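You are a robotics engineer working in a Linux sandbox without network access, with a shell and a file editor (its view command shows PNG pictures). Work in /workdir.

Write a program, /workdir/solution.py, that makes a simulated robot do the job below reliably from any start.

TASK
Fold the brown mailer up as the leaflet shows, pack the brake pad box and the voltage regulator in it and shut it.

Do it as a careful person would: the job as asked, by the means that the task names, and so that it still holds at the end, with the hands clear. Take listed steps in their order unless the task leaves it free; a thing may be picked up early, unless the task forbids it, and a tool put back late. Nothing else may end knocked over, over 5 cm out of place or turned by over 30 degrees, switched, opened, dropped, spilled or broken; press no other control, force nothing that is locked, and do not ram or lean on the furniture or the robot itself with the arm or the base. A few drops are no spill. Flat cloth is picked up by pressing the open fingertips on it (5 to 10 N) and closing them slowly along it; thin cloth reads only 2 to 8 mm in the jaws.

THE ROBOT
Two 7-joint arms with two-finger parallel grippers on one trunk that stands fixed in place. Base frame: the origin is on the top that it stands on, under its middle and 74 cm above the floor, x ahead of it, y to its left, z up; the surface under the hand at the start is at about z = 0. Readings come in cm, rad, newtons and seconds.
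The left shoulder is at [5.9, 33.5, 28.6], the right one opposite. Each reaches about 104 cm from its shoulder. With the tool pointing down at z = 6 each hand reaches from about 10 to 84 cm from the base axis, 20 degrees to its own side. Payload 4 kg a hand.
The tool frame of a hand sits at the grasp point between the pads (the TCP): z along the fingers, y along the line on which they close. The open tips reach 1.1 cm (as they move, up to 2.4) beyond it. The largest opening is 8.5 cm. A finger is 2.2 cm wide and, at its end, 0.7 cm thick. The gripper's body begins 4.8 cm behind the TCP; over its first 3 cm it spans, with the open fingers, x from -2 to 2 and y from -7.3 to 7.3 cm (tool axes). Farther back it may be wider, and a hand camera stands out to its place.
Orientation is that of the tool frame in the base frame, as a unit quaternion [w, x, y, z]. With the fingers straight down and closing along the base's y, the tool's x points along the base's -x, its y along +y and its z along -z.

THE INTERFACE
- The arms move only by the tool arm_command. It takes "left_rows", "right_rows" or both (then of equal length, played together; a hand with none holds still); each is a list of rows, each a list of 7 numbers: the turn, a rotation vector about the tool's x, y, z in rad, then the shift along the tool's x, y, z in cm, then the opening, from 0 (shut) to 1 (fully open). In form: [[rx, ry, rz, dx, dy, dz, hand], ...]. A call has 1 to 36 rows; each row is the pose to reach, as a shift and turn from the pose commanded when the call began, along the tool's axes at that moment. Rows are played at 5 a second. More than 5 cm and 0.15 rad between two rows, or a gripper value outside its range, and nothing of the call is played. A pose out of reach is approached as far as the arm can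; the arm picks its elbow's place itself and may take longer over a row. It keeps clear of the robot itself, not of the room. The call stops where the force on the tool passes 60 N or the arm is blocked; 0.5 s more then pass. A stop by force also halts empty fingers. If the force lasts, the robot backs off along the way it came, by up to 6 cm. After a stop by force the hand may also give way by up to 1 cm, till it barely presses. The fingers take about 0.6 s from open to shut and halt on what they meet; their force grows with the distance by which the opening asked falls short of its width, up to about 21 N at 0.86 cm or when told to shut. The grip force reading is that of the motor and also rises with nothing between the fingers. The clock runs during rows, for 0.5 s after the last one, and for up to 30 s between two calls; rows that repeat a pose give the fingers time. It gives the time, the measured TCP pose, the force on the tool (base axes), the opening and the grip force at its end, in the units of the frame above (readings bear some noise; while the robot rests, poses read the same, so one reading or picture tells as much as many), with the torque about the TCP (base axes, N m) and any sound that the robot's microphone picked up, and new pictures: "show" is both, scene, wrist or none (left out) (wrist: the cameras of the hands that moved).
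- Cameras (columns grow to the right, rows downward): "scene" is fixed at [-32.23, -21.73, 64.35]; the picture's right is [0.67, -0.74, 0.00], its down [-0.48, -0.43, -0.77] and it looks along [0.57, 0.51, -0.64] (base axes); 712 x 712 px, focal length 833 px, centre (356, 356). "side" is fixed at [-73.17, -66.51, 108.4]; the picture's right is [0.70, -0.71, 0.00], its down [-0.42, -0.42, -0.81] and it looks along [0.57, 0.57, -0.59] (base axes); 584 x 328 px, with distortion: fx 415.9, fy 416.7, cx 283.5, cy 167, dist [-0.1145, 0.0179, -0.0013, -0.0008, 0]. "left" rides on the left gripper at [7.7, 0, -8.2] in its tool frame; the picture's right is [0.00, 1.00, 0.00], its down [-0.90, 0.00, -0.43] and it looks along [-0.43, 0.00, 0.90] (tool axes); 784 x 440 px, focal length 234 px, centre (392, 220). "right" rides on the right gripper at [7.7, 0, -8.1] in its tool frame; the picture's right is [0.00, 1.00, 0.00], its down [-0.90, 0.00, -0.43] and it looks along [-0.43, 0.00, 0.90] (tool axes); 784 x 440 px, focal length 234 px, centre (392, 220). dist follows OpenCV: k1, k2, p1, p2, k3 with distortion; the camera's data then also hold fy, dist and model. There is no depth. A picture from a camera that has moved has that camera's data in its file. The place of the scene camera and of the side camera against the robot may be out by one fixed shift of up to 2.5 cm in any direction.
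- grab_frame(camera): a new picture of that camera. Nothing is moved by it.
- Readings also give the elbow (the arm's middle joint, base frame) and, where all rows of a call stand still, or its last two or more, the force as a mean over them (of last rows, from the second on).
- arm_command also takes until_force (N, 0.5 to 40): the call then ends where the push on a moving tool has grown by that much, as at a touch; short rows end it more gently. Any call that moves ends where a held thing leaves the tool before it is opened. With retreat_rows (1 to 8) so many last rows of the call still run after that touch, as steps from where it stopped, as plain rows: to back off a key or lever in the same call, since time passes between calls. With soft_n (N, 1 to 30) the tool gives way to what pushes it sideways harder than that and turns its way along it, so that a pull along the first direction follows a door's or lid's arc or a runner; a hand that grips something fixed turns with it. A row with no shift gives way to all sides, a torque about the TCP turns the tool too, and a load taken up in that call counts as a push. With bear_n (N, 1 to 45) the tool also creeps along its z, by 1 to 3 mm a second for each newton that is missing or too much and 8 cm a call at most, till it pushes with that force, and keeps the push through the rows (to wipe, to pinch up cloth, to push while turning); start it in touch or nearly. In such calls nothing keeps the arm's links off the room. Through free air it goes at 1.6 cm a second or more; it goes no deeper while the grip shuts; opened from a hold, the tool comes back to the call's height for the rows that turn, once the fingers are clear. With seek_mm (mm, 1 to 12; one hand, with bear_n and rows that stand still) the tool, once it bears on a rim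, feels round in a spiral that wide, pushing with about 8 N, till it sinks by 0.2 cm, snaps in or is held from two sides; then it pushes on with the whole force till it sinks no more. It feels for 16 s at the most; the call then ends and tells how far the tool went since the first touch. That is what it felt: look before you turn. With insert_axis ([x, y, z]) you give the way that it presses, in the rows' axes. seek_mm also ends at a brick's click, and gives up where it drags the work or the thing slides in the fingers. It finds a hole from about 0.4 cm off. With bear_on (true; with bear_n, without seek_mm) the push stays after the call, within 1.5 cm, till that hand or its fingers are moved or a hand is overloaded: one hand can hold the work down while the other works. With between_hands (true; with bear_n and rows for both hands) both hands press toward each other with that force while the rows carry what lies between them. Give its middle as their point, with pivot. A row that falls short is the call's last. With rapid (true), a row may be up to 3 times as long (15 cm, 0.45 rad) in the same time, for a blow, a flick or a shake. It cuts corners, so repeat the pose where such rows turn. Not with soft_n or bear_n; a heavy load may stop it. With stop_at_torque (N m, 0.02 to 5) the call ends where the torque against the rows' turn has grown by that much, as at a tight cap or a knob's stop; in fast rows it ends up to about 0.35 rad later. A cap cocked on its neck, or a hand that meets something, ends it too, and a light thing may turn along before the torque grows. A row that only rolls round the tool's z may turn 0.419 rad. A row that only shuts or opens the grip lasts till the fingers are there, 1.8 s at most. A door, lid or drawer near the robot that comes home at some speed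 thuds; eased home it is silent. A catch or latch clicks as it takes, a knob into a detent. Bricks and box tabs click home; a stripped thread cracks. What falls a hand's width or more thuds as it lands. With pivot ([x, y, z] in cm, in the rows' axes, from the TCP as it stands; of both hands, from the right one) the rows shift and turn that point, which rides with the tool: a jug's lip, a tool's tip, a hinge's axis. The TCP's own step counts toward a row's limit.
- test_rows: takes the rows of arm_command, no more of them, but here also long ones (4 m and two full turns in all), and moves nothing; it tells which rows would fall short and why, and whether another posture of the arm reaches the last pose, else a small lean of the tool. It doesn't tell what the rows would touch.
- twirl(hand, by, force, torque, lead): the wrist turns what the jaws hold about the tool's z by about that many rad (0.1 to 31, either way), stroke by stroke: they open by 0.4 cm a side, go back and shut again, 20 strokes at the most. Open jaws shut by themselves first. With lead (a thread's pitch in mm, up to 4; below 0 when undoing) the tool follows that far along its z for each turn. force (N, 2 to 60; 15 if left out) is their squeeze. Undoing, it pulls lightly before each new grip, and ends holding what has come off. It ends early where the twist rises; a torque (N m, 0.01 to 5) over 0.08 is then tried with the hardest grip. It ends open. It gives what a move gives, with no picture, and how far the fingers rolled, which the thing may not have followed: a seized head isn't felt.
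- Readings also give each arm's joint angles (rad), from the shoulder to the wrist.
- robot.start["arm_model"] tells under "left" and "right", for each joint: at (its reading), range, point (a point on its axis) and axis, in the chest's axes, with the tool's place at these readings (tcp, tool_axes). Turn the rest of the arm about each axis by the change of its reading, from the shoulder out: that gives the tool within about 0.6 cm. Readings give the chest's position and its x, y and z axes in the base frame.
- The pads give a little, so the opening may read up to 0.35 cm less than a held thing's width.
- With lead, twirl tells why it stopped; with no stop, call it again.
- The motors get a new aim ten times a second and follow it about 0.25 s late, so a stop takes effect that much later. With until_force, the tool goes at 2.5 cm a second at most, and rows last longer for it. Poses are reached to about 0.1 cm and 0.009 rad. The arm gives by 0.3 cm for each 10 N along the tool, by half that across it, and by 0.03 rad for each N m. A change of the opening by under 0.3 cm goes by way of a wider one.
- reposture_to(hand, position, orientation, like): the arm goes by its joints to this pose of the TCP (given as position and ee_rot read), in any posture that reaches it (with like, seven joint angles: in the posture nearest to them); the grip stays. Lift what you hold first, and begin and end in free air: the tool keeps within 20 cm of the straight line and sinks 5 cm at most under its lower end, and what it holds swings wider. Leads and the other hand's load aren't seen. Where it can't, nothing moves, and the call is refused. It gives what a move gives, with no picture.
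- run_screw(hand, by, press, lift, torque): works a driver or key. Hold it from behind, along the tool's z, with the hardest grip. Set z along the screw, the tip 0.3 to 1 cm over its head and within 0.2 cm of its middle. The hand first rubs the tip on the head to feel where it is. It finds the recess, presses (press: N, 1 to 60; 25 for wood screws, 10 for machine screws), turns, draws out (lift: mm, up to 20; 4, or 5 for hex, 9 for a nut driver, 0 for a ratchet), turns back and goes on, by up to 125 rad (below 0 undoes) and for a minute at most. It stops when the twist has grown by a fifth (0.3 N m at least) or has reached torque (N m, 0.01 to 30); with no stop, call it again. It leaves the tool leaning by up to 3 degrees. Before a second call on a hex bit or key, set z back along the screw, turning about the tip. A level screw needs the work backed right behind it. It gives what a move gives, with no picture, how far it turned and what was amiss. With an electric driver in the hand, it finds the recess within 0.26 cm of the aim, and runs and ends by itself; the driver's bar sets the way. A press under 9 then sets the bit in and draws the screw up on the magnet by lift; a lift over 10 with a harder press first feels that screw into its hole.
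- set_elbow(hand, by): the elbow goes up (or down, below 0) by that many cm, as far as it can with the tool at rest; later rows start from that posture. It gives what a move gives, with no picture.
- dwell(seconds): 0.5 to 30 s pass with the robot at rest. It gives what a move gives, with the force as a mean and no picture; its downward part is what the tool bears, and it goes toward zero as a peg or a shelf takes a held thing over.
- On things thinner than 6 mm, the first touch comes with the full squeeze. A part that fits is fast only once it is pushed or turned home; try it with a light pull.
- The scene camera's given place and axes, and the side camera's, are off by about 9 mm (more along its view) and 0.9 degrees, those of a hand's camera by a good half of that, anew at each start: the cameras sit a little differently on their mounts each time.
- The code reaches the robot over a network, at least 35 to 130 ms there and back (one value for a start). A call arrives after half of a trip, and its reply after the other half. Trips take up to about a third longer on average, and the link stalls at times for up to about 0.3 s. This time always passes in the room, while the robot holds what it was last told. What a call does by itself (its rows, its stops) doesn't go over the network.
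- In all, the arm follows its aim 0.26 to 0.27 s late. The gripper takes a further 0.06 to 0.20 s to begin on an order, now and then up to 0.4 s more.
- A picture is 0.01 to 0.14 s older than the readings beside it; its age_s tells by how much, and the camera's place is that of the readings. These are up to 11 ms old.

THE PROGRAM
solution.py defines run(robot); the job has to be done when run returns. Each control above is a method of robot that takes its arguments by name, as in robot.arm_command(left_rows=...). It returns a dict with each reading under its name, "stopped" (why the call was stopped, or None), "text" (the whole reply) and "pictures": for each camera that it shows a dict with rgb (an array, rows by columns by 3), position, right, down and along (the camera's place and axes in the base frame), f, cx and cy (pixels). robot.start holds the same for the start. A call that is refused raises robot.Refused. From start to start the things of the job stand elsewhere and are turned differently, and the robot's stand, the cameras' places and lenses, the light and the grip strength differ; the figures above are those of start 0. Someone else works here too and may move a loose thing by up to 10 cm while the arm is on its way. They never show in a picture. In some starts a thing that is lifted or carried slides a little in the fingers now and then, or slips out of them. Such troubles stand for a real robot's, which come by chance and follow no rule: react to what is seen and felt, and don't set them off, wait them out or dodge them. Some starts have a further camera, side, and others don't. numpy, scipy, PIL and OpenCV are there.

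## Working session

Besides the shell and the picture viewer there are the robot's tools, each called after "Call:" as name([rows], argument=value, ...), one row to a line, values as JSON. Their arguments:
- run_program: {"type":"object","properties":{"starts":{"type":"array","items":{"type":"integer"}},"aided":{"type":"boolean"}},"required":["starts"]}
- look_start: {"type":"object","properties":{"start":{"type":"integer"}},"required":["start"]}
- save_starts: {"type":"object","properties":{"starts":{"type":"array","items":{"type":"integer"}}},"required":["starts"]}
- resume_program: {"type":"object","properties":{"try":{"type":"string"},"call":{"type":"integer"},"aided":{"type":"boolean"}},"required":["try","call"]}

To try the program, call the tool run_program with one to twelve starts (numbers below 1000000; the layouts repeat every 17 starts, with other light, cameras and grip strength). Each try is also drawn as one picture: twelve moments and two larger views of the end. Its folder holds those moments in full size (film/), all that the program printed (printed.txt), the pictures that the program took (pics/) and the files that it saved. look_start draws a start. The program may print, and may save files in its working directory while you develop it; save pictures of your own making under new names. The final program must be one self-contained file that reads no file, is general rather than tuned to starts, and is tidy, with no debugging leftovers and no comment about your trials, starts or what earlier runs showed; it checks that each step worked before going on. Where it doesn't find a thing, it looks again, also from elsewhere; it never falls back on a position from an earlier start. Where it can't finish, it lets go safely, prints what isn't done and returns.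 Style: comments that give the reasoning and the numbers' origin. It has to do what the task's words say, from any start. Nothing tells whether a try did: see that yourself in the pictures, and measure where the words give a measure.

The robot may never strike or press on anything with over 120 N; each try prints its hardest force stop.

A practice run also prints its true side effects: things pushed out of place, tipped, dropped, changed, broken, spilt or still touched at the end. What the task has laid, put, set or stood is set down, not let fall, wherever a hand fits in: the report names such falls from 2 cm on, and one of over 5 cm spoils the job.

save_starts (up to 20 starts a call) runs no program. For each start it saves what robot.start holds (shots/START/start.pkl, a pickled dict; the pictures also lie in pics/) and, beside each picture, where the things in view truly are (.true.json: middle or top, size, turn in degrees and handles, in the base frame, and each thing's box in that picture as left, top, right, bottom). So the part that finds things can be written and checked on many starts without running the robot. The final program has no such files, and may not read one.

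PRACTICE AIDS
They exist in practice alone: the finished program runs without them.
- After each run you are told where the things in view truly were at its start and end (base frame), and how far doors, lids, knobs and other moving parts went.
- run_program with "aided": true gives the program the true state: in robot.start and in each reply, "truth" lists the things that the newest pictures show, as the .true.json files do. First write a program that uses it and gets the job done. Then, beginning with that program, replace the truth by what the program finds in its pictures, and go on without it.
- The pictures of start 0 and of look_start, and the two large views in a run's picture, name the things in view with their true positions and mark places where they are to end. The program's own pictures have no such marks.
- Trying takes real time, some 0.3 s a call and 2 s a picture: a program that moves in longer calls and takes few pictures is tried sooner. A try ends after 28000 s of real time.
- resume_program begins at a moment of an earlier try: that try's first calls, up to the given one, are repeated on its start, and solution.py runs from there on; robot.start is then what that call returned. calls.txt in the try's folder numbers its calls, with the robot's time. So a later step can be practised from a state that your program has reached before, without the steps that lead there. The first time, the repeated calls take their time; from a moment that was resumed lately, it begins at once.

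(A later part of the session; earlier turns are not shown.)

```bash
cd /workdir/dev; ls; wc -l core.py sight.py paths.py places.py steps.py dbg.py; cat B; ./L | head -80
```

```text
B
L
LS
V
VL
bak
bak53
bak57
bak59
core.py
core_v1.py
dbg.py
dbg_v1.py
dv.py
e1.py
e2.py
e3.py
e4.py
ed.py
lay.py
lib0.py
m1.py
m2.py
mock.py
paths.py
places.py
poses.npy
sight.py
steps.py
steps_v1.py
steps_v2.py
t1.py
t10.py
t11.py
t12.py
t13.py
t14.py
t2.py
t3.py
t4.py
t5.py
t6.py
t7.py
t8.py
t9.py
vt.py
x1.py
x2.py
   365 core.py
   338 sight.py
   216 paths.py
   146 places.py
   734 steps.py
   140 dbg.py
  1939 total
#!/usr/bin/env python3
# B [o] [from=RUN:CALL] [upto=text] : build ../solution.py with the development hooks
import sys,glob,base64,py_compile
d='/workdir/dev/'; s=''.join(open(d+f+'.py').read() for f in ('core','sight','paths','places','steps','dbg'))
for a in sys.argv[1:]:
    if a=='o': s+='OVERRIDE=True\n'
    elif a.startswith('upto='): s+=f'UPTO={a[5:]!r}\n'
    elif a.startswith('from='):
        r,c=a[5:].split(':'); s+=f"FROM={base64.b64encode(__import__('zlib').compress(open(f'/workdir/runs/{r}/step{int(c):04d}.pkl','rb').read()))!r}\n"
    else: s+=open(d+a).read()
open('/workdir/solution.py','w').write(s); py_compile.compile('/workdir/solution.py',doraise=True)
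== 060_start19
 steps 0 23 41 55 156 220 285 297 334 346 421 | worst looks [(1.02, '172'), (2.99, '120'), (6.38, '133')] [(0.55, '133'), (0.6, '407'), (0.65, '226')]
 204 front_wall:1612 R [27.4 29.8 7.8] err[0.06 0.04 -7.4 ] w0.00 right hand out of reach, approached as far as the arm can: row 1 (row 1: the arm would meet the other arm; short by 3.3 cm and 0.0 rad)
PRINT Trying to fold up the front wall: the right arm does not reach its pose
 205 let_go:1409 R [27.4 29.8 7.8] err[0.77 0.02 -6.97] w0.00 right hand out of reach, approached as far as the arm can: row 4 (row 4: the arm would meet the other arm; short by 1.4 cm and 0.0 rad)
 206 park:320 R [27.4 29.8 7.8] err[-5.56 21.8 -24.23] rot0.32 w0.00 right hand out of reach, approached as far as the arm can: row 1 (row 1: the arm would meet the other arm; short by 3.3 cm and 0.0 rad)
 250 double_over:1620 R [24.2 21.4 7.3] err[-5.48 -0.91 3.16] rot1.24 F[2 -2 0] w0.01 STOP in row 20 (right hand): the force on the tool passed its limit at 62 N (the readin stops so far: 1, the hardest at 62 N | rFe=-1
PRINT Trying to fold in the right front ear: stopped in row 20 (right hand): the force on the tool passed its limit at 62 N (the readings are from after the stop); the commanded pose is now the measured one
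PRINT Trying to roll over the left side wall: the left side wall's tab did not click home
 389 travel:360 L [35.9 47.3 19.9] w8.46 stops so far: 1, the hardest at 62 N | maile [53.9 42.6 13.3] -91.0
PRINT Trying to roll over the right side wall: the edge of the right outer wall slips off the finger
PRINT Trying to roll over the right side wall: the edge of the right outer wall slips off the finger
PRINT Trying to roll over the right side wall: the edge of the right outer wall slips off the finger
PRINT Not done: roll over the right side wall; pack the brake pad box; pack the voltage regulator; shut the lid
== 060_start2
 steps 0 23 47 61 154 227 | worst looks [(1.0, '170'), (3.28, '118'), (3.38, '131')] [(0.51, '131'), (0.71, '233'), (0.76, '118')]
 25 travel:360 R [33.3 7.7 31.8] err[2.82 -20.81 20.06] rot2.19 w8.50 right hand out of reach, approached as far as the arm can: row 1 (row 1: the arm would meet the other arm; short by 1.1 cm and 0.105 rad)
PRINT Trying to set the brake pad box aside: the right arm does not reach its pose
 209 front_wall:1612 R [26.3 29.9 10.2] err[0.02 -0.03 -4.99] w0.00 right hand out of reach, approached as far as the arm can: row 1 (row 1: the arm would meet the other arm; short by 1.0 cm and 0.0 rad)
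PRINT Trying to fold up the front wall: the right arm does not reach its pose
 210 let_go:1409 R [26.3 29.9 10.2] err[0.79 0.11 -6.99] w0.00 right hand out of reach, approached as far as the arm can: row 4 (row 4: the arm would meet the other arm; short by 1.4 cm and 0.0 rad)
 211 park:320 R [26.3 29.9 10.2] err[-6.68 22.91 -21.84] rot0.35 w0.00 right hand out of reach, approached as far as the arm can: row 1 (row 1: the arm would meet the other arm; short by 3.4 cm and 0.0 rad)
 252 travel:360 R [23.7 25.2 16.5] err[-0.09 -0.05 2.4 ] w0.00 right hand out of reach, approached as far as the arm can: row 9 (row 9: the arm would meet the other arm; short by 2.2 cm and 0.0 rad)
PRINT Trying to fold in the right front ear: the right arm does not reach its pose
 253 let_go:1409 R [22.7 25.9 22.5] err[0.18 -0.09 -0.85] w0.00 right hand out of reach, approached as far as the arm can: row 8 (row 8: the arm would meet the other arm; short by 0.9 cm and 0.0 rad)
 279 travel:360 R [23.7 26 24.3] err[0.49 -1.09 10.2 ] w0.00 right hand out of reach, approached as far as the arm can: row 6 (row 6: the arm would meet the other arm; short by 0.9 cm and 0.017 rad)
 280 travel:365 R [23.4 26.1 19.4] err[0.23 -0.95 5.26] w0.00 right hand out of reach, approached as far as the arm can: row 3 (row 3: the arm would meet the other arm; short by 2.7 cm and 0.0 rad)
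PRINT Trying to fold in the right front ear: the right arm does not reach its pose
 281 let_go:1409 R [23.4 26.1 19.4] err[1.21 -0.84 -6.82] w0.00 right hand out of reach, approached as far as the arm can: row 4 (row 4: the arm would meet the other arm; short by 1.3 cm and 0.0 rad)
 282 park:320 R [23.4 26.1 19.4] err[-9.6 19.11 -12.58] rot0.45 w0.00 right hand out of reach, approached as far as the arm can: row 1 (row 1: the arm would meet the other arm; short by 2.5 cm and 0.0 rad)
 309 travel:360 R [23.5 26 24.2] err[0.31 -1.09 10.06] w0.00 right hand out of reach, approached as far as the arm can: row 6 (row 6: the arm would meet the other arm; short by 1.2 cm and 0.017 rad)
 310 travel:365 R [23.6 25.9 24.1] err[0.41 -1.16 9.99] w0.00 right hand out of reach, approached as far as the arm can: row 1 (row 1: the arm would meet the other arm; short by 2.3 cm and 0.0 rad)
PRINT Trying to fold in the right front ear: the right arm does not reach its pose
PRINT Not done: fold in the right front ear; fold in the right back ear; fold in the left front ear; fold in the left back ear; roll over the left side wall; roll over the right side wall; pack the brake pad box; pack the voltage 
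== 060_start33
 steps 0 24 34 48 116 151 161 173 210 222 253 296 332 351 | worst looks [(0.26, '167'), (0.3, '116'), (0.35, '93')] [(0.61, '93'), (0.79, '216'), (0.84, '204')]
 354 travel:360 R [35.4 4.3 19.4] w5.54 | maile [49.4 18.6 13.3] -86.0
PRINT The mailer is folded, packed and shut.
== 060_start38
 steps 0 24 34 48 122 157 192 204 226 238 269 312 348 367 | worst looks [(0.14, '187'), (0.17, '62'), (0.34, '99')] [(0.66, '99'), (0.72, '221'), (0.81, '232')]
PRINT The mailer is folded, packed and shut.
== 060_start42
 steps 0 24 34 48 123 157 167 202 224 235 268 312 383 402 | worst looks [(0.33, '219'), (0.33, '230'), (0.34, '320')] [(0.62, '285'), (0.68, '101'), (0.72, '219')]
PRINT Trying to pack the brake pad box: stopped in row 7 (right hand): the held thing left the tool; the commanded pose is now the measured one
 405 travel:360 R [36.3 4.2 19.2] w5.54 | box 24.5 19.0 -0 maile [52.1 18.6 13.3] -81.0
PRINT The mailer is folded, packed and shut.
== 060_start43
 steps 0 24 34 48 131 164 199 211 234 245 275 318 354 373 | worst looks [(0.2, '96'), (0.25, '76'), (0.34, '108')] [(0.66, '108'), (0.76, '292'), (0.77, '240')]
PRINT The mailer is folded, packed and shut.
== 060_start44
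 steps 0 24 34 48 129 163 198 210 246 257 288 330 366 389 | worst looks [(0.16, '94'), (0.23, '76'), (0.34, '106')] [(0.67, '106'), (0.83, '252'), (0.84, '193')]
 372 travel:360 R [43.4 -10.3 11.7] w8.50 | maile [50. 17.8 13.3] -83.0
PRINT The mailer is folded, packed and shut.
== 060_start45
 steps 0 24 38 52 143 177 212 223 245 257 290 331 412 431 | worst looks [(0.23, '71'), (0.24, '143'), (0.38, '119')] [(0.68, '119'), (0.76, '297'), (0.76, '306')]
PRINT Trying to pack the brake pad box: stopped in row 10 (right hand): the held thing left the tool; the commanded pose is now the measured one
PRINT Trying to pack the brake pad box: stopped in row 10 (right hand): the held thing left the tool; the commanded pose is now the measured one
 434 travel:360 R [34.8 4.3 19.4] err[-0.06 -0.05 -0.24] w5.51 | maile [51.8 19. 13.3] -83.0
PRINT The mailer is folded, packed and shut.
== 060_start46
 steps 0 24 34 48 122 157 167 179 202 239 272 315 351 370 | worst looks [(0.26, '210'), (0.26, '437'), (0.27, '385')] [(0.64, '99'), (0.83, '280'), (0.85, '376')]
PRINT The mailer is folded, packed and shut.
== 060_start47
 steps 0 24 34 50 120 155 190 201 224 236 266 308 344 363 | worst looks [(0.27, '85'), (0.28, '120'), (0.35, '97')] [(0.55, '97'), (0.76, '230'), (0.76, '283')]
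PRINT The mailer is folded, packed and shut.
== 060_start48
 steps 0 24 34 48 117 152 187 199 221 232 265 309 345 364 | worst looks [(0.37, '83'), (0.38, '95'), (0.45, '431')] [(0.43, '95'), (0.67, '193'), (0.71, '227')]
 367 travel:360 R [37.1 4.2 18.7] w5.53 | box 24.6 19.0 -0 maile [50. 17.9 13.3] -86.0
PRINT The mailer is folded, packed and shut.
== 060_start53
 steps 0 24 35 50 148 213 | worst looks [(1.07, '163'), (3.17, '113'), (3.55, '126')] [(0.67, '219'), (0.7, '227'), (0.72, '126')]
 195 front_wall:1612 R [26.9 29.2 10 ] err[-0.2 0.04 -5.13] w0.00 right hand out of reach, approached as far as the arm can: row 1 (row 1: the arm would meet the other arm; short by 1.0 cm and 0.0 rad)
PRINT Trying to fold up the front wall: the right arm does not reach its pose
 196 let_go:1409 R [26.9 29.3 10.1] err[0.8 0.12 -6.9 ] w0.00 right hand out of reach, approached as far as the arm can: row 4 (row 4: the arm would meet the other arm; short by 1.4 cm and 0.0 rad)
 197 park:320 R [26.9 29.3 10.1] err[-6.12 21.26 -21.88] rot0.32 w0.00 right hand out of reach, approached as far as the arm can: row 1 (row 1: the arm would meet the other arm; short by 3.4 cm and 0.0 rad)
 243 double_over:1620 R [23.3 21.8 7.3] err[-6.3 -0.63 3.19] rot1.24 F[-1 -2 5] w0.02 STOP in row 20 (right hand): the force on the tool passed its limit at 65 N (the readin stops so far: 1, the hardest at 65 N | box 33.3 32.6 -10
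PRINT Trying to fold in the right front ear: stopped in row 20 (right hand): the force on the tool passed its limit at 65 N (the readings are from after the stop); the commanded pose is now the measured one
 270 travel:360 R [22.4 24.2 14.3] w0.00 the right wrist leant on something, up to 12 N stops so far: 1, the hardest at 65 N
 275 double_over:1620 R [22.4 24.2 14.2] err[-7.35 1.75 10.06] rot1.83 w0.00 right hand out of reach, approached as far as the arm can: row 1 (row 1: the arm would meet the other arm; short by 0.9 cm and 0.0 rad) stops so far: 1, 
PRINT Trying to fold in the right front ear: the right arm does not reach its pose
```

```bash
cd /workdir/dev; cat core.py
```

```text
import re
from collections import namedtuple
from contextlib import suppress
from dataclasses import dataclass, replace
from functools import partial
from itertools import pairwise, product

import cv2
import numpy as np
from scipy import ndimage
from scipy.spatial.distance import cdist
from scipy.spatial.transform import Rotation as Rot

HANDS = ("left", "right")
OTHER = {"left": "right", "right": "left"}
EX, EY, EZ = np.eye(3)
rad = np.radians


def vec(*v):
    return np.array(v, float)


def unit(v):
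    return np.asarray(v, float) / np.linalg.norm(v)


def turn(axis, degrees):
    return Rot.from_rotvec(np.asarray(axis, float) * rad(degrees)).as_matrix()


def rotvec(R):
    return Rot.from_matrix(R).as_rotvec()


def sin(degrees):
    return np.sin(rad(degrees))


def cos(degrees):
    return np.cos(rad(degrees))


def down(camera_side):
    """Tool axes with the fingers straight down and the hand camera on the given side."""
    x = unit(camera_side)
    return np.column_stack([x, np.cross(-EZ, x), -EZ])


OPEN = 8.5
FINGER = 1.1
WRIST = 31
GIVE = 0.055
CRUISE = 24
REST = {"left": vec(34, 48, 32), "right": vec(33, -10, 32)}


def tip_length(gap):
    return np.sqrt(5.715 ** 2 - (gap / 2 - 0.62) ** 2) - 3.29


class Pose:
    def __init__(self, p, R, gap):
        self.p, self.R, self.gap = np.asarray(p, float), R, gap

    def moved(self, shift=0, gap=None):
        return Pose(self.p + shift, self.R, self.gap if gap is None else gap)

    def distance(self, other):
        return np.linalg.norm(self.p - other.p) + 5 * np.linalg.norm(self.R - other.R)

    def back(self, by):
        """Drawn back along the fingers."""
        return self.moved(-by * self.R[:, 2])

    def lifted(self, height=CRUISE):
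        return self.moved(EZ * max(0, height - self.p[2]))


def tip_at(point, R, gap, offset=(0, 0, 0)):
    """Pose that has the point `offset` from the middle between the fingertips at `point`."""
    return Pose(np.asarray(point, float) - offset - R[:, 2] * tip_length(gap), R, gap)


class Place:
    def __init__(self, x, y, yaw):
        self.x, self.y, self.yaw = x, y, yaw
        self.o, self.R = vec(x, y, 0), turn(EZ, yaw)

    def __call__(self, a):
        if isinstance(a, Pose):
            return Pose(self.o + self.R @ a.p, self.R @ a.R, a.gap)
        if isinstance(a, (list, tuple)):
            return [self(b) for b in a]
        return self.o + np.asarray(a, float) @ self.R.T

    def local(self, a):
        if isinstance(a, Pose):
            return Pose(self.R.T @ (a.p - self.o), self.R.T @ a.R, a.gap)
        return (np.asarray(a, float) - self.o) @ self.R

    def distance(self, other):
        """A degree counts as 0.2 cm, its arc at the mailer's corners."""
        return np.linalg.norm(self.o - other.o) + 0.2 * abs(self.yaw - other.yaw)

    def towards(self, other, share):
        return Place(*(self.o + share * (other.o - self.o))[:2], self.yaw + share * (other.yaw - self.yaw))


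def between(start, poses, step=4.0, twist=0.14):
    out = []
    for end in poses:
        v = rotvec(start.R.T @ end.R)
        n = int(np.ceil(max(1, np.linalg.norm(end.p - start.p) / step, np.linalg.norm(v) / twist,
                            abs(end.gap - start.gap) / min(2.5, 2 * step))))
        for t in np.arange(1, n + 1) / n:
            out.append(Pose(start.p + t * (end.p - start.p), start.R @ Rot.from_rotvec(t * v).as_matrix(),
                            start.gap + t * (end.gap - start.gap)))
        start = end
    return out


class Arm:
    def __init__(self, model, chest):
        self.at, self.limits = np.array(model["at"]), np.array(model["range"])
        self.points = np.array(model["point"]) + chest
        self.axes = np.array([unit(a) for a in model["axis"]])
        self.tcp = np.array(model["tcp"]) + chest
        self.tool = Rot.from_matrix(np.array(model["tool_axes"]).T).as_matrix()
        self.K = np.array([np.cross(np.eye(3), a) for a in self.axes])

    def reach(self, poses, shifts=np.zeros((1, 3))):
        """For each of the shifts, how far the wrist stays within 24.5 to 73 cm of the shoulder, the elbow's range."""
        spans = cdist(self.points[1] - shifts, np.reshape([pose.back(WRIST).p for pose in poses], (-1, 3)))
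        return np.minimum(spans - 24.5, 73 - spans).min(1, initial=20)

    def forward(self, q):
        """q: (n, 7)"""
        n = len(q)
        R, t = np.tile(np.eye(3), (n, 1, 1)), np.zeros((n, 3))
        points, axes = np.empty((n, 7, 3)), np.empty((n, 7, 3))
        for j, K in enumerate(self.K):
            points[:, j], axes[:, j] = R @ self.points[j] + t, R @ self.axes[j]
            a = (q[:, j] - self.at[j])[:, None, None]
            R = R @ (np.eye(3) + np.sin(a) * K + (1 - np.cos(a)) * (K @ K))
            t = points[:, j] - R @ self.points[j]
        return R @ self.tcp + t, R @ self.tool, points, axes

    def solve(self, q, p, R, rounds):
        lo, hi = self.limits.T
        for _ in range(rounds):
            at, axes_now, points, axes = self.forward(q)
            miss = np.hstack([(p - at) / 30, rotvec(R @ axes_now.transpose(0, 2, 1))])
            J = np.concatenate([np.cross(axes, at[:, None] - points) / 30, axes], 2).transpose(0, 2, 1)
            inverse = J.transpose(0, 2, 1) @ np.linalg.inv(J @ J.transpose(0, 2, 1) + 1e-4 * np.eye(6))
            wish = 0.3 * (np.maximum(0, lo + 0.4 - q) - np.maximum(0, q - hi + 0.4))
            wish[:, 2] -= 0.05 * q[:, 2]
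            dq = (inverse @ (miss[..., None] - J @ wish[..., None]))[..., 0] + wish
            q = np.clip(q + dq / np.maximum(1, np.abs(dq).max(1, keepdims=True) / 0.4), lo, hi)
        return q, np.linalg.norm(miss, axis=1)

    def postures(self, poses, q=None):
        """Joint paths along the poses, from `q` or several windings of the wrist, with their room to the limits."""
        path = [poses[0]] + between(poses[0], poses[1:], 3.0, 0.15)
        if q is None:
            w = path[0].back(WRIST).p - self.points[1]
            q1 = np.arctan2(w[1], w[0]) * self.axes[0, 2]
            q = [[q1, 0.5, 0, 1.9, a, b, c] for a in (-1.8, 0, 1.8) for b in (-0.7, 0.7) for c in (-2.2, 0, 2.2)]
            q, miss = self.solve(np.array(q), path[0].p, path[0].R, 40)
        track, room = [], np.full(len(q), 1.0)
        for pose in path:
            q, miss = self.solve(q, pose.p, pose.R, 4)
            gap = np.minimum(q - self.limits[:, 0], self.limits[:, 1] - q) * [1, 1, 1, 3, 1, 1, 1]
            room = np.minimum(room, gap.min(1) - 20 * miss)
            track.append(q)
        return np.array(track).transpose(1, 0, 2), room


def chain(a, b, radius, n):
    """Balls (x, y, z, r) along a line."""
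    return np.column_stack([np.linspace(a, b, n), np.full(n, radius)])


def hand_balls(pose):
    """The gripper, its cameras and the wrist as balls."""
    half, tip = pose.gap / 2, tip_length(pose.gap)
    knuckle = (5.4 + 0.26 * half, -6 - 0.26 * half)
    quarter = np.vstack([chain((0.7, half + 0.4, tip - 0.4), (0.7, half + 0.8, tip - 3.4), 0.42, 6),
                         chain((0.7, half + 2.3, tip - 4), (0.7, *knuckle), 0.85, 6),
                         chain((1.2, half + 0.8, tip - 4.8), (1.2, 1.3, -7.5), 0.75, 5),
                         chain((0.7, *knuckle), (0.7, 3.2, -8), 0.85, 3)])
    balls = np.vstack([quarter * [x, y, 1, 1] for x in (1, -1) for y in (1, -1)]
                      + [chain((6, -3, -15.4), (6, 3, -15.4), 2.0, 4), chain((-4, 0, -8.8), (-4, 0, -11.2), 1.6, 3),
                         chain((4, 0, -11.5), (8.6, 0, -9.4), 1.9, 3), chain((0, 0, -11), (0, 0, -27), 3.9, 8),
                         [(0, 0, -WRIST, 4.7)]])
    return np.column_stack([balls[:, :3] @ pose.R.T + pose.p, balls[:, 3]])


# The robot's fixed parts: the arms' feet and shoulders, and the mast with its foot and bracket.
TRUNK = np.vstack([chain((6, 33.3, 2), (6, 33.3, 29), 4.7, 12), chain((6, -33.3, 2), (6, -33.3, 29), 4.7, 12),
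                   chain((6, 33.3, 26), (6, 33.3, 34), 6.8, 3), chain((6, -33.3, 26), (6, -33.3, 34), 6.8, 3),
                   chain((0, 0, 3), (0, 0, 9), 5.5, 3), chain((-8, 0, 14), (3.5, 0, 14), 3.5, 6),
                   chain((-3, 0, 16), (-17, 0, 75), 2.6, 40)])


class Trouble(Exception):
    """A step did not go as planned."""


def require(condition, otherwise):
    if not condition:
        raise Trouble(otherwise)


class Robot:
    """Moves the hands along poses in the base frame; `aim` is the pose that each hand was last told."""

    def __init__(self, robot):
        self.io, self.now = robot, robot.start
        self.arm = {h: Arm(robot.start["arm_model"][h], robot.start["chest position"]) for h in HANDS}
        self.aim = {h: self.pose(h) for h in HANDS}
        self.rest = REST
        self.clicks = 0

    def pose(self, hand):
        w, x, y, z = self.now[hand + "_ee_rot"]
        return Pose(self.now[hand + "_position"], Rot.from_quat([x, y, z, w]).as_matrix(),
                    float(np.clip(self.now[hand + "_gripper_width"], 0, OPEN)))

    def joints(self, hand):
        return np.array(self.now[hand + "_joint angles"])

    def force(self, hand):
        return np.array(self.now.get(hand + "_mean force", self.now[hand + "_ft_force"]))

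    def balls(self, hand):
        """The whole arm as it stands."""
        joints = self.arm[hand].forward(self.joints(hand)[None])[2][0]
        return np.vstack([hand_balls(self.pose(hand)), chain(joints[1], joints[3], 6, 14),
                          chain(joints[3], joints[5], 5, 12)])

    def rows(self, hand, path):
        a = self.aim[hand]
        return [[*map(float, rotvec(a.R.T @ b.R)), *map(float, a.R.T @ (b.p - a.p)),
                 float(np.clip(b.gap / OPEN, 0, 1))] for b in path]

    def play(self, paths, **options):
        """One call. Gives the number of rows that were begun."""
        self.now = self.io.arm_command(**{h + "_rows": self.rows(h, p) for h, p in paths.items()}, **options)
        self.clicks += "click" in str(self.now.get("heard"))
        stopped = self.now["stopped"]
        row = re.search(r"row (\d+)", stopped or "")
        for hand, path in paths.items():
            begun = min(len(path), int(row.group(1))) if row else len(path)
            got, last = self.pose(hand), path[begun - 1]
            if stopped and "now the measured" in stopped:
                last = got.moved(gap=last.gap)
            elif stopped:
                passed = between(self.aim[hand], path[:begun], 0.03)
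                last = min(passed, key=got.distance)
                if np.linalg.norm(last.p - got.p) > 0.3:
                    last = got.moved(gap=last.gap)
            elif "bear_n" in options:
                last = got.moved(gap=last.gap)
            elif np.linalg.norm(last.p - got.p) > 0.25 and np.linalg.norm(self.force(hand)) < 2:
                last = Pose(got.p, last.R, last.gap)
            self.aim[hand] = last
        return begun

    def move_both(self, goals, step=4.0, twist=0.14, holding=False, **options):
        """Each hand goes through its poses. False if a touch that was asked for ended the move."""
        paths = {h: between(self.aim[h], g, step, twist) for h, g in goals.items()}
        while True:
            n = min(36, max(map(len, paths.values())))
            begun = self.play({h: (p + p[-1:] * n)[:n] for h, p in paths.items()}, **options)
            stopped = self.now["stopped"] or ""
            if "as was asked" in stopped:
                return False
            # Card that slides between the pads as it folds also reads as a lost hold; that is no trouble.
            if stopped and (holding or "left the tool" not in stopped):
                raise Trouble(stopped)
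            for hand, path in paths.items():
                if f"{hand} hand out of reach" in self.now["text"] and self.pose(hand).distance(path[:begun][-1]) > 1.5:
                    self.aim[hand] = self.pose(hand).moved(gap=self.aim[hand].gap)
                    raise Trouble(f"the {hand} arm does not reach its pose")
            done = begun - bool(stopped)
            paths = {h: between(self.aim[h], p[done:]) for h, p in paths.items() if p[done:]}
            if not paths:
                return True

    def move(self, hand, poses, step=4.0, twist=0.14, **options):
        return self.move_both({hand: poses if isinstance(poses, list) else [poses]}, step, twist, **options)

    def shift(self, hand, by, step=4.0, gap=None, **options):
        return self.move(hand, self.aim[hand].moved(by, gap), step, **options)

    def lift(self, hand, by):
        """Rise from a press. The robot's aim lay below the reading by the arm's give, so it is read anew."""
        for _ in range(4):
            self.shift(hand, by * EZ, 1.0)
            if self.force(hand)[2] < 2.5:
                break
        self.aim[hand] = Pose(self.pose(hand).p, self.aim[hand].R, self.aim[hand].gap)

    def parked(self, hand, a):
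        """Poses at the hand's resting place that follow well on `a`: swung round the shoulder, upright or not."""
        was, then = (p - self.arm[hand].points[1] for p in (a.back(WRIST).p, self.rest[hand]))
        swing = turn(EZ, np.degrees(np.arctan2(then[1], then[0]) - np.arctan2(was[1], was[0])))
        upright = Rot.align_vectors([-EZ], [a.R[:, 2]])[0].as_matrix() @ a.R
        return [Pose(self.rest[hand], R, a.gap) for R in (swing @ upright, a.R, swing @ a.R)]

    def park(self, hand, gap=None):
        a = self.aim[hand]
        if np.linalg.norm(a.p - self.rest[hand]) < 1 and gap in (None, a.gap):
            return
        require(np.linalg.norm(self.aim[OTHER[hand]].p - self.rest[hand]) > 18, "the other hand is in the way")
        ways = [[a.lifted(z), home] for z in (CRUISE, 14) for home in self.parked(hand, a)]
        up, home = max(ways, key=lambda way: min(0.03, self.arm[hand].postures([a] + way, self.joints(hand)[None])[1][0]))
        try:
            self.move(hand, [up, home.moved(gap=gap)])
        except Trouble:
            # The other arm may be in the way upward, or a joint at its end. Above the mailer's walls the straight
            # way will do, or else a swing of the whole arm.
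            if self.now["stopped"] or self.pose(hand).p[2] < 9:
                raise
            try:
                self.move(hand, home)
            except Trouble:
                require(self.pose(hand).p[2] > 14 and self.take_posture(hand, [home]), f"the {hand} arm is stuck")
            self.shift(hand, 0, gap=gap)

    def ways(self, hand, poses):
        """Ways from the resting place through the poses, the best first: (room to the limits, home, joints there)."""
        found = []
        for home in self.parked(hand, poses[0]):
            track, room = self.arm[hand].postures([home] + poses)
            cost = (-np.minimum(room, 0.35) + 0.01 * np.abs(track[:, 0] - self.joints(hand)).sum(1)
                    + 0.01 * np.abs(np.diff(track, axis=1)).sum((1, 2)) + 0.1 * np.abs(track[:, :, 2]).max(1))
            best = np.argmin(cost)
            found.append((cost[best], room[best], home, track[best, 0]))
        return [way[1:] for way in sorted(found, key=lambda way: way[0])]

    def take_posture(self, hand, poses):
        """Swing to the resting place, into a posture that goes on through the poses. False if that is refused."""
        for _, home, joints in self.ways(hand, poses):
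            x, y, z, w = Rot.from_matrix(home.R).as_quat()
            with suppress(self.io.Refused):
                self.now = self.io.reposture_to(hand=hand, position=home.p.tolist(), orientation=[w, x, y, z],
                                                like=joints.tolist())
                self.aim[hand] = (self.pose(hand) if self.now["stopped"] else home).moved(gap=self.aim[hand].gap)
                return True
        return False

    def travel(self, hand, poses):
        """Go through free air to the first of the poses, in a posture that reaches them all."""
        first, over = poses[0], poses[0].lifted()
        self.park(hand, first.gap)
        self.take_posture(hand, [over] + poses)
        try:
            self.move(hand, [over, first])
        except Trouble:
            # Just short of its goal the hand may meet the other arm, which leaves more room lower down.
            if self.now["stopped"] or self.pose(hand).distance(over) > 6:
                raise
            self.move(hand, [self.aim[hand].moved((first.p - over.p) / 2), first])
```

```bash
cd /workdir/dev; cat sight.py
```

```text
# ---------------------------------------------------------------------------------------------------------------
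# The mailer. Its own frame has the origin under the middle of its floor, x toward the lid and y to the left.
# All sizes are measured on the flat blank, in cm.

CARD = 0.3
MID = CARD / 2
HALF_X, HALF_Y = 5.15, 8.82
WALL, LID, TUCK = 6.3, 9.96, 5.65
EAR_Y, WING_Y = 8.48, 7.7
SIDE_FLAP = 12.98
SIDE = {"left": 1, "right": -1}
ITEM_HEIGHT = 1.8
PITCH = 0.125


def cut_pattern():
    """The panels as (name, parent, outline). The crease to the parent runs from the last corner to the first."""
    def whole(half):
        return [(x, -y) for x, y in half] + half[::-1]

    def across(half):
        return half + [(-x, y) for x, y in half[::-1]]

    top, rim = HALF_X + WALL, HALF_X + WALL + LID
    ear = [(11.2, EAR_Y), (11.1, 10.7), (9.65, 13.18), (5.45, 13.18), (5.45, EAR_Y)]
    wing = [(20.75, WING_Y), (18.85, 13.04), (16, 13.04), (14.2, 11.8), (12.7, 10.25), (12, 8.9), (11.75, WING_Y)]
    panels = [("floor", None, whole([(-HALF_X, HALF_Y), (HALF_X, HALF_Y)])),
              ("front wall", "floor", whole([(-HALF_X, EAR_Y), (-top, EAR_Y), (-top, 1.1), (-10.5, 0.5)])),
              ("back wall", "floor", whole([(HALF_X, EAR_Y), (top, EAR_Y)])),
              ("lid", "back wall", whole([(top, WING_Y), (rim, WING_Y)])),
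              ("tuck", "lid", whole([(rim, 7.2), (25.35, 7.2), (26.45, 6.6), (rim + TUCK, 5.45)]))]
    for name, side in SIDE.items():
        for part, parent, outline in (("front ear", "front wall", [(-x, y) for x, y in ear]),
                                      ("back ear", "back wall", ear),
                                      ("outer wall", "floor", across([(5.3, HALF_Y), (5.3, 15.12)])),
                                      ("wall top", name + " outer wall", across([(4.85, 15.12), (4.85, 15.8)])),
                                      ("inner wall", name + " wall top", across([(4.85, 15.8), (4.55, 21.8)])),
                                      ("wing", "lid", wing)):
            panels.append((f"{name} {part}", parent, [(x, side * y) for x, y in outline]))
    return panels


class Panel:
    """One rigid piece of the blank, with points along its outline and the outward direction at each."""

    def __init__(self, parent, outline, all_outlines):
        self.parent = parent
        self.corners = np.array([(x, y, MID) for x, y in outline])
        middle = self.corners.mean(0)
        ends = np.roll(self.corners, -1, 0)
        winding = np.sign(np.cross(self.corners - middle, ends - middle)[:, 2].sum())
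        self.axis = winding * unit(self.corners[0] - self.corners[-1])
        samples = [(a + t * (b - a), winding * np.cross(unit(b - a), EZ)) for a, b in zip(self.corners, ends)
                   for t in np.linspace(0, 1, int(np.linalg.norm(b - a) / 0.6) + 2)[1:-1]]
        self.rim, self.outward = map(np.array, zip(*samples))
        self.crease = np.array([any(cv2.pointPolygonTest(np.float32(o), (x, y), False) > 0 for o in all_outlines)
                                for x, y, _ in self.rim + 0.02 * self.outward])
        self.within = (self.rim + 0.3 * (middle - self.rim))[::4]


PANELS = {name: Panel(parent, outline, [p[2] for p in cut_pattern()]) for name, parent, outline in cut_pattern()}
CREASES = list(PANELS)[1:]


def panel_frames(state):
    """Where each panel is, as (turn, shift) from the flat blank. `state` has x, y, yaw and an angle per crease."""
    frames = {"floor": (turn(EZ, state["yaw"]), vec(state["x"], state["y"], 0))}
    for name, panel in PANELS.items():
        if panel.parent:
            R, t = frames[panel.parent]
            turned = R @ turn(panel.axis, state[name])
            frames[name] = turned, t + (R - turned) @ panel.corners[0]
    return frames


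# ---------------------------------------------------------------------------------------------------------------
# Seeing.

def ramp(a, low, high):
    return np.clip((a - low) / (high - low), 0, 1)


def sample(image, pixels):
    """The image at pixels (..., 2), zero outside it."""
    return ndimage.map_coordinates(image, [pixels[..., 1], pixels[..., 0]], order=1)


class Camera:
    """What is learnt about a camera: how it is off its stated place (shift, turn), and the table's colour in it."""

    def __init__(self, shift, twist):
        self.doubt = np.repeat([shift, twist], 3)
        self.error = np.zeros(6)
        self.table = None


class View:
    """One picture, with the colours taken relative to the grey table so that the camera's cast drops out."""

    def __init__(self, picture, camera, balls):
        self.camera, self.f = camera, picture["f"]
        self.centre = vec(picture["cx"], picture["cy"]) - 0.5
        self.eye = np.array(picture["position"], float)
        self.axes = np.array([picture[k] for k in ("right", "down", "along")], float)
        rgb = np.asarray(picture["rgb"], np.float32) + 4
        self.open = np.ones(rgb.shape[:2], np.float32)
        self.hide(balls)
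        if camera.table is None:
            camera.table = self.table_colour(rgb)
        r, g, b = np.moveaxis(rgb / camera.table, 2, 0)
        self.light, self.tint = g, r - b
        r, g, b = (np.log(cv2.GaussianBlur(c, (0, 0), 0.8)) for c in (r, g, b))
        # As logarithms, kraft card has red over blue from 0.6 in shade to 0.3 in bright light, and green midway
        # between them. In red print, even where glare makes it pink, green is as low as blue.
        warmth = r - b + 0.14 * np.minimum(np.exp(g), 1.6)
        self.red = ramp(r + b - 2 * g, 0.18, 0.35) * ramp(r - g, 0.15, 0.3) * self.open
        self.card = ramp(warmth, 0.36, 0.52) * (1 - self.red) * ramp(self.light, 0.12, 0.2)
        self.grey = 1 - ramp(np.maximum(abs(r - b), abs(r - g)), 0.25, 0.4)

    def table_colour(self, rgb):
        """The table is the least warm of the large surfaces before the robot."""
        pixels = self.project(grid((-5, 40), (-25, 70), 0.5, 0))
        shown = sample(self.open, pixels) > 0.99
        colours = np.column_stack([sample(cv2.blur(rgb[..., k], (3, 3)), pixels)[shown] for k in range(3)])
        colours = colours[colours[:, 1] > 0.5 * np.median(colours[:, 1])]
        warmth = np.log(colours[:, 0] / colours[:, 2])
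        return np.median(colours[abs(warmth - np.percentile(warmth, 20)) < 0.08], 0)

    def hide(self, balls):
        """Blank out the robot."""
        for ball in balls:
            ray = ball[:3] - self.eye
            if ray @ self.axes[2] > ball[3]:
                u = unit(np.cross(ray, self.axes[1]))
                ring = [cos(a) * u + sin(a) * np.cross(unit(ray), u) for a in range(0, 360, 45)]
                outline = self.project(ball[:3] + (1.1 * ball[3] + 0.4) * np.array(ring))
                cv2.fillConvexPoly(self.open, np.int32(outline), 0)

    def project(self, points):
        error = self.camera.error
        local = ((points - self.eye) @ self.axes.T - error[:3]) @ Rot.from_rotvec(error[3:]).as_matrix()
        return self.centre + self.f * local[..., :2] / np.maximum(local[..., 2:], 0.5)

    def relative(self, hand, local):
        """Put the view into the frame in which the hand, now at the pose `hand`, has the pose `local`."""
        R = local.R @ hand.R.T
        self.eye, self.axes = local.p + R @ (self.eye - hand.p), self.axes @ R.T
        return self

    def plan(self, image, points):
        """The image as it lies on the given points, zero where the robot hides them."""
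        return sample(image * self.open, self.project(points))

    def cover(self, frames):
        """The pixels that the mailer would fill."""
        mask = np.zeros(self.open.shape, np.float32)
        for name, (R, t) in frames.items():
            cv2.fillPoly(mask, [np.int32(8 * self.project(PANELS[name].corners @ R.T + t))], 1, shift=3)
        return mask

    def outline(self, frames):
        """Points of the mailer's silhouette: {panel: flat points}, and their pixels and normals in the picture."""
        mask, flat, pixels, normals = self.cover(frames), {}, [], []
        for name, (R, t) in frames.items():
            panel = PANELS[name]
            ray = R.T @ (self.eye - t) - panel.rim
            along = np.cross(EZ, panel.outward)
            aside = np.cross(along, ray) * np.sign(ray[:, 2:])
            aside /= np.linalg.norm(aside, axis=1, keepdims=True) + 1e-9
            # A cut edge is dark, so the brown ends with the face that looks at the camera; a crease is round.
            points = panel.rim + MID * np.where(panel.crease[:, None], aside, np.sign(ray[:, 2:]) * EZ)
            here, ahead, out = (self.project(p @ R.T + t) for p in (points, points + 0.2 * along, points + 0.2 * aside))
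            normal = (ahead - here) @ [[0, 1], [-1, 0]]
            normal *= (np.sign(((out - here) * normal).sum(1)) / (np.linalg.norm(normal, axis=1) + 1e-9))[:, None]
            shown = np.all([sample(mask, out + k * normal) < 0.5 for k in (1, 3, 5)]
                           + [sample(self.open, here + k * normal) > 0.99 for k in (-4, 4)], 0)
            flat[name] = points[shown]
            pixels.append(here[shown])
            normals.append(normal[shown])
        return flat, np.vstack(pixels), np.vstack(normals)

    def card_edge(self, pixels, normals, reach):
        """How far along each normal the card ends, within `reach` pixels; NaN where it doesn't."""
        offsets = np.arange(-reach - 3, reach + 3.1, 0.5)
        line = pixels[:, None] + offsets[:, None] * normals[:, None]
        step = ndimage.correlate1d(sample(self.card, line), np.r_[np.ones(6), 0, -np.ones(6)] / 6, 1, mode="nearest")
        step *= ndimage.minimum_filter1d(sample(self.open, line), 13, 1) > 0.99
        best = np.argmax((step - 0.3 * abs(offsets) / reach)[:, 6:-6], 1) + 6
        near = abs(offsets - offsets[best, None]) <= 2
        fall = np.maximum(0, -np.gradient(sample(self.tint, line), axis=1)) ** 2 * near + 1e-12 * near
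        return np.where(step[np.arange(len(best)), best] > 0.5, fall @ offsets / fall.sum(1), np.nan)


def grid(xs, ys, pitch, z):
    x, y = np.meshgrid(np.arange(*xs, pitch), np.arange(*ys, pitch), indexing="ij")
    return np.dstack([x, y, np.full(x.shape, z)])


def search_place(views, state, reach, swing):
    """The state moved to where, within `reach` (x, y) and `swing` degrees, it is brown inside and not around."""
    frames, pitch = panel_frames(state), max(max(reach) / 18, 0.6)
    origin = vec(state["x"], state["y"], 0)
    shifts = grid(*((-r, r) for r in reach), pitch, 0).reshape(-1, 1, 3)
    yaws = np.arange(-swing, swing + 1, 4 * pitch)
    inner = np.vstack([PANELS[n].within @ R.T + t for n, (R, t) in frames.items()])
    ring = np.vstack([(PANELS[n].rim + 1.5 * PANELS[n].outward)[::3] @ R.T + t for n, (R, t) in frames.items()])
    score = np.zeros((len(yaws), len(shifts)))
    for view in views:
        vote = (2 * view.card - 1) * view.open
        outer = ring[sample(view.cover(frames), view.project(ring)) < 0.5]
        for k, yaw in enumerate(yaws):
            for points, sign in ((inner, 1), (outer, -1)):
                score[k] += sign * sample(vote, view.project((points - origin) @ turn(EZ, yaw).T + origin + shifts)).mean(1)
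    k, j = np.unravel_index(score.argmax(), score.shape)
    return dict(state, x=origin[0] + shifts[j, 0, 0], y=origin[1] + shifts[j, 0, 1], yaw=state["yaw"] + yaws[k])


def search_angles(views, state, ranges):
    """Set each crease in `ranges` to the angle that covers the most card and the least else; ties keep the old."""
    def score(name, angle):
        frames = panel_frames({**state, name: angle})
        area = sum((view.cover(frames) * vote).sum() for view, vote in zip(views, votes))
        return area / len(views) - 0.02 * abs(angle - expected[name])

    expected, middle = state, vec(state["x"], state["y"], 3)
    votes = [(2 * v.card - 1) * v.open * (np.linalg.norm(v.eye - middle) / v.f) ** 2 for v in views]
    for name in 2 * list(ranges):
        angles = [state[name], *np.arange(*ranges[name], 6.0)]
        state = {**state, name: max(angles, key=lambda angle: score(name, angle))}
    return state


def fit_outline(views, state, doubt, cameras=()):
    """Fit the entries named in `doubt`, and the cameras' errors, to the card's edges by robust least squares.

    Gives the new state and the share of the visible outline that was found where that state has it."""
    def unpack(numbers):
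        for k, camera in enumerate(cameras):
            camera.error = numbers[len(doubt) + 6 * k:][:6]
        return {**state, **dict(zip(doubt, numbers))}

    def positions(numbers):
        frames = panel_frames(unpack(numbers))
        return np.concatenate([(v.project(np.vstack([flat[n] @ R.T + t for n, (R, t) in frames.items()])) * normals).sum(1)
                               for v, (flat, _, normals) in zip(views, outlines)])

    numbers = prior = np.concatenate([[state[k] for k in doubt]] + [c.error for c in cameras])
    scale = np.concatenate([list(doubt.values())] + [c.doubt for c in cameras])
    for reach in (20, 14, 9, 6, 4, 3, 3):
        outlines = [view.outline(panel_frames(unpack(numbers))) for view in views]
        miss = np.concatenate([v.card_edge(pixels, normals, reach) for v, (_, pixels, normals) in zip(views, outlines)])
        found, miss = ~np.isnan(miss), np.nan_to_num(miss)
        now = positions(numbers)
        J = np.column_stack([(positions(numbers + 1e-3 * d) - now) * 1e3 for d in np.diag(scale)])
        change = np.zeros(len(numbers))
        for spread in reach * vec(0.5, 0.3, 0.2):
            # Neighbouring points share their errors, so each counts for a quarter.
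            weight = 0.25 * found / (spread ** 2 + (miss - J @ change) ** 2)
            change = np.linalg.solve(J.T * weight @ J + np.eye(len(numbers)), J.T @ (weight * miss) + (prior - numbers) / scale)
        numbers = numbers + change * scale
    return unpack(numbers), (found & (abs(miss) < 2)).sum() / max(len(miss), 40)


def rectangle(start, end, half_width, yaw):
    """A turned rectangle as an averaging kernel, and each cell's distance from its long axis."""
    cells = grid((-6.5, 6.51), (-6.5, 6.51), PITCH, 0)
    u, v, _ = np.moveaxis(cells @ turn(EZ, yaw), 2, 0)
    inside = ramp(np.min([u - start, end - u, half_width - abs(v)], 0), -PITCH / 2, PITCH / 2)
    return inside / inside.sum(), v


def mean_under(image, kernel):
    return cv2.filter2D(image, -1, np.float32(kernel), borderType=cv2.BORDER_CONSTANT)


def brake_box_match(view, points):
    """Its top is half red and half white, and neither lies around it."""
    red = view.plan(view.red, points)
    printed = np.maximum(red, view.plan(ramp(view.light, 1.2, 1.45) * (1 - view.card), points))

    def match(yaw):
        top, wider = rectangle(-4.25, 4.25, 2.4, yaw)[0], rectangle(-5.25, 5.25, 3.4, yaw)[0]
        return mean_under(printed, 2.3 * (top - wider)) * ramp(mean_under(red, top), 0.1, 0.22)
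    return match


def regulator_match(view, points):
    """Its six fins are bright stripes 0.8 cm apart, and its black connector sticks out at one end."""
    shade = np.log(sample(view.light, view.project(points)) + 0.15)
    stripes = np.clip((shade - cv2.GaussianBlur(shade, (0, 0), 0.4 / PITCH)) / 0.12, -1, 1)
    stripes *= view.plan(1 - view.red, points)
    dark = view.plan((1 - ramp(view.light, 0.4, 0.8)) * (1 - view.red), points)
    bright = view.plan(ramp(view.light, 1.05, 1.25), points)

    def match(yaw):
        body, across = rectangle(-2.75, 2.75, 2.4, yaw)
        fins = np.hypot(*(mean_under(stripes, 1.6 * body * wave(across / 0.8 * 360)) for wave in (sin, cos)))
        # Where the metal glints, the grooves shine too and the body is one bright patch.
        glint = mean_under(bright, 2 * (rectangle(-2.75, 2.75, 2.2, yaw)[0] - rectangle(-3.75, 3.75, 3.2, yaw)[0]))
        connector = mean_under(dark, rectangle(2.75, 4.05, 1, yaw)[0])
        return 0.7 * fins + connector * (0.3 * fins + 0.4 * np.maximum(glint, 0))
    return match


def find_item(views, matcher, around, reach):
    """The best match of an item's top within `reach` of a point: (score, Place)."""
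    def best(view, around, reach, yaws):
        points = grid(*((c - reach - 6, c + reach + 6) for c in around[:2]), PITCH, ITEM_HEIGHT)
        match = matcher(view, points)
        score, cell, yaw = max((score.max(), score.argmax(), yaw) for yaw in yaws for score in [match(yaw)])
        return score, Place(*points.reshape(-1, 3)[cell, :2], yaw), view

    _, place, view = max((best(v, around, reach, range(0, 360, 10)) for v in views), key=lambda found: found[0])
    return best(view, place.o, 1, place.yaw + np.arange(-7, 8))[:2]


def clutter(views, points):
    """Which points show something other than the grey table, by the views that are nearest to them."""
    weights = [v.plan(v.open, points) * (30 / np.linalg.norm(points - v.eye, axis=-1)) ** 8 for v in views]
    other = [sample(1 - v.grey * ramp(v.light, 0.25, 0.4), v.project(points)) for v in views]
    return np.sum(np.multiply(weights, other), 0) > 0.6 * np.sum(weights, 0)


def find_stand(views, y):
    """A stand-up card like the leaflet, within 20 cm of `y`: its foot, where the table turns white for 42 cm.

    Gives (score, Place), with the Place's x pointing into the card. What no view shows counts neither way."""
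    def best(yaw):
        points = Place(40, y, yaw)(grid((-14, 14), (-41, 41), 0.2, 0))
        white = np.max([v.plan(ramp(v.light, 1.1, 1.4) * v.grey, points) for v in views], 0)
        shown = np.max([v.plan(v.open, points) for v in views], 0)
        rise = mean_under(white, np.repeat([[-1 / 6], [1 / 3], [0]], [12, 3, 10], 0))
        score = mean_under(rise - 0.15 * shown, np.full((1, 210), 1 / 210))[:, 105:-105]
        return score.max(), Place(*points[:, 105:-105].reshape(-1, 3)[score.argmax(), :2], yaw)

    return max(map(best, range(-14, 15)), key=lambda found: found[0])
```

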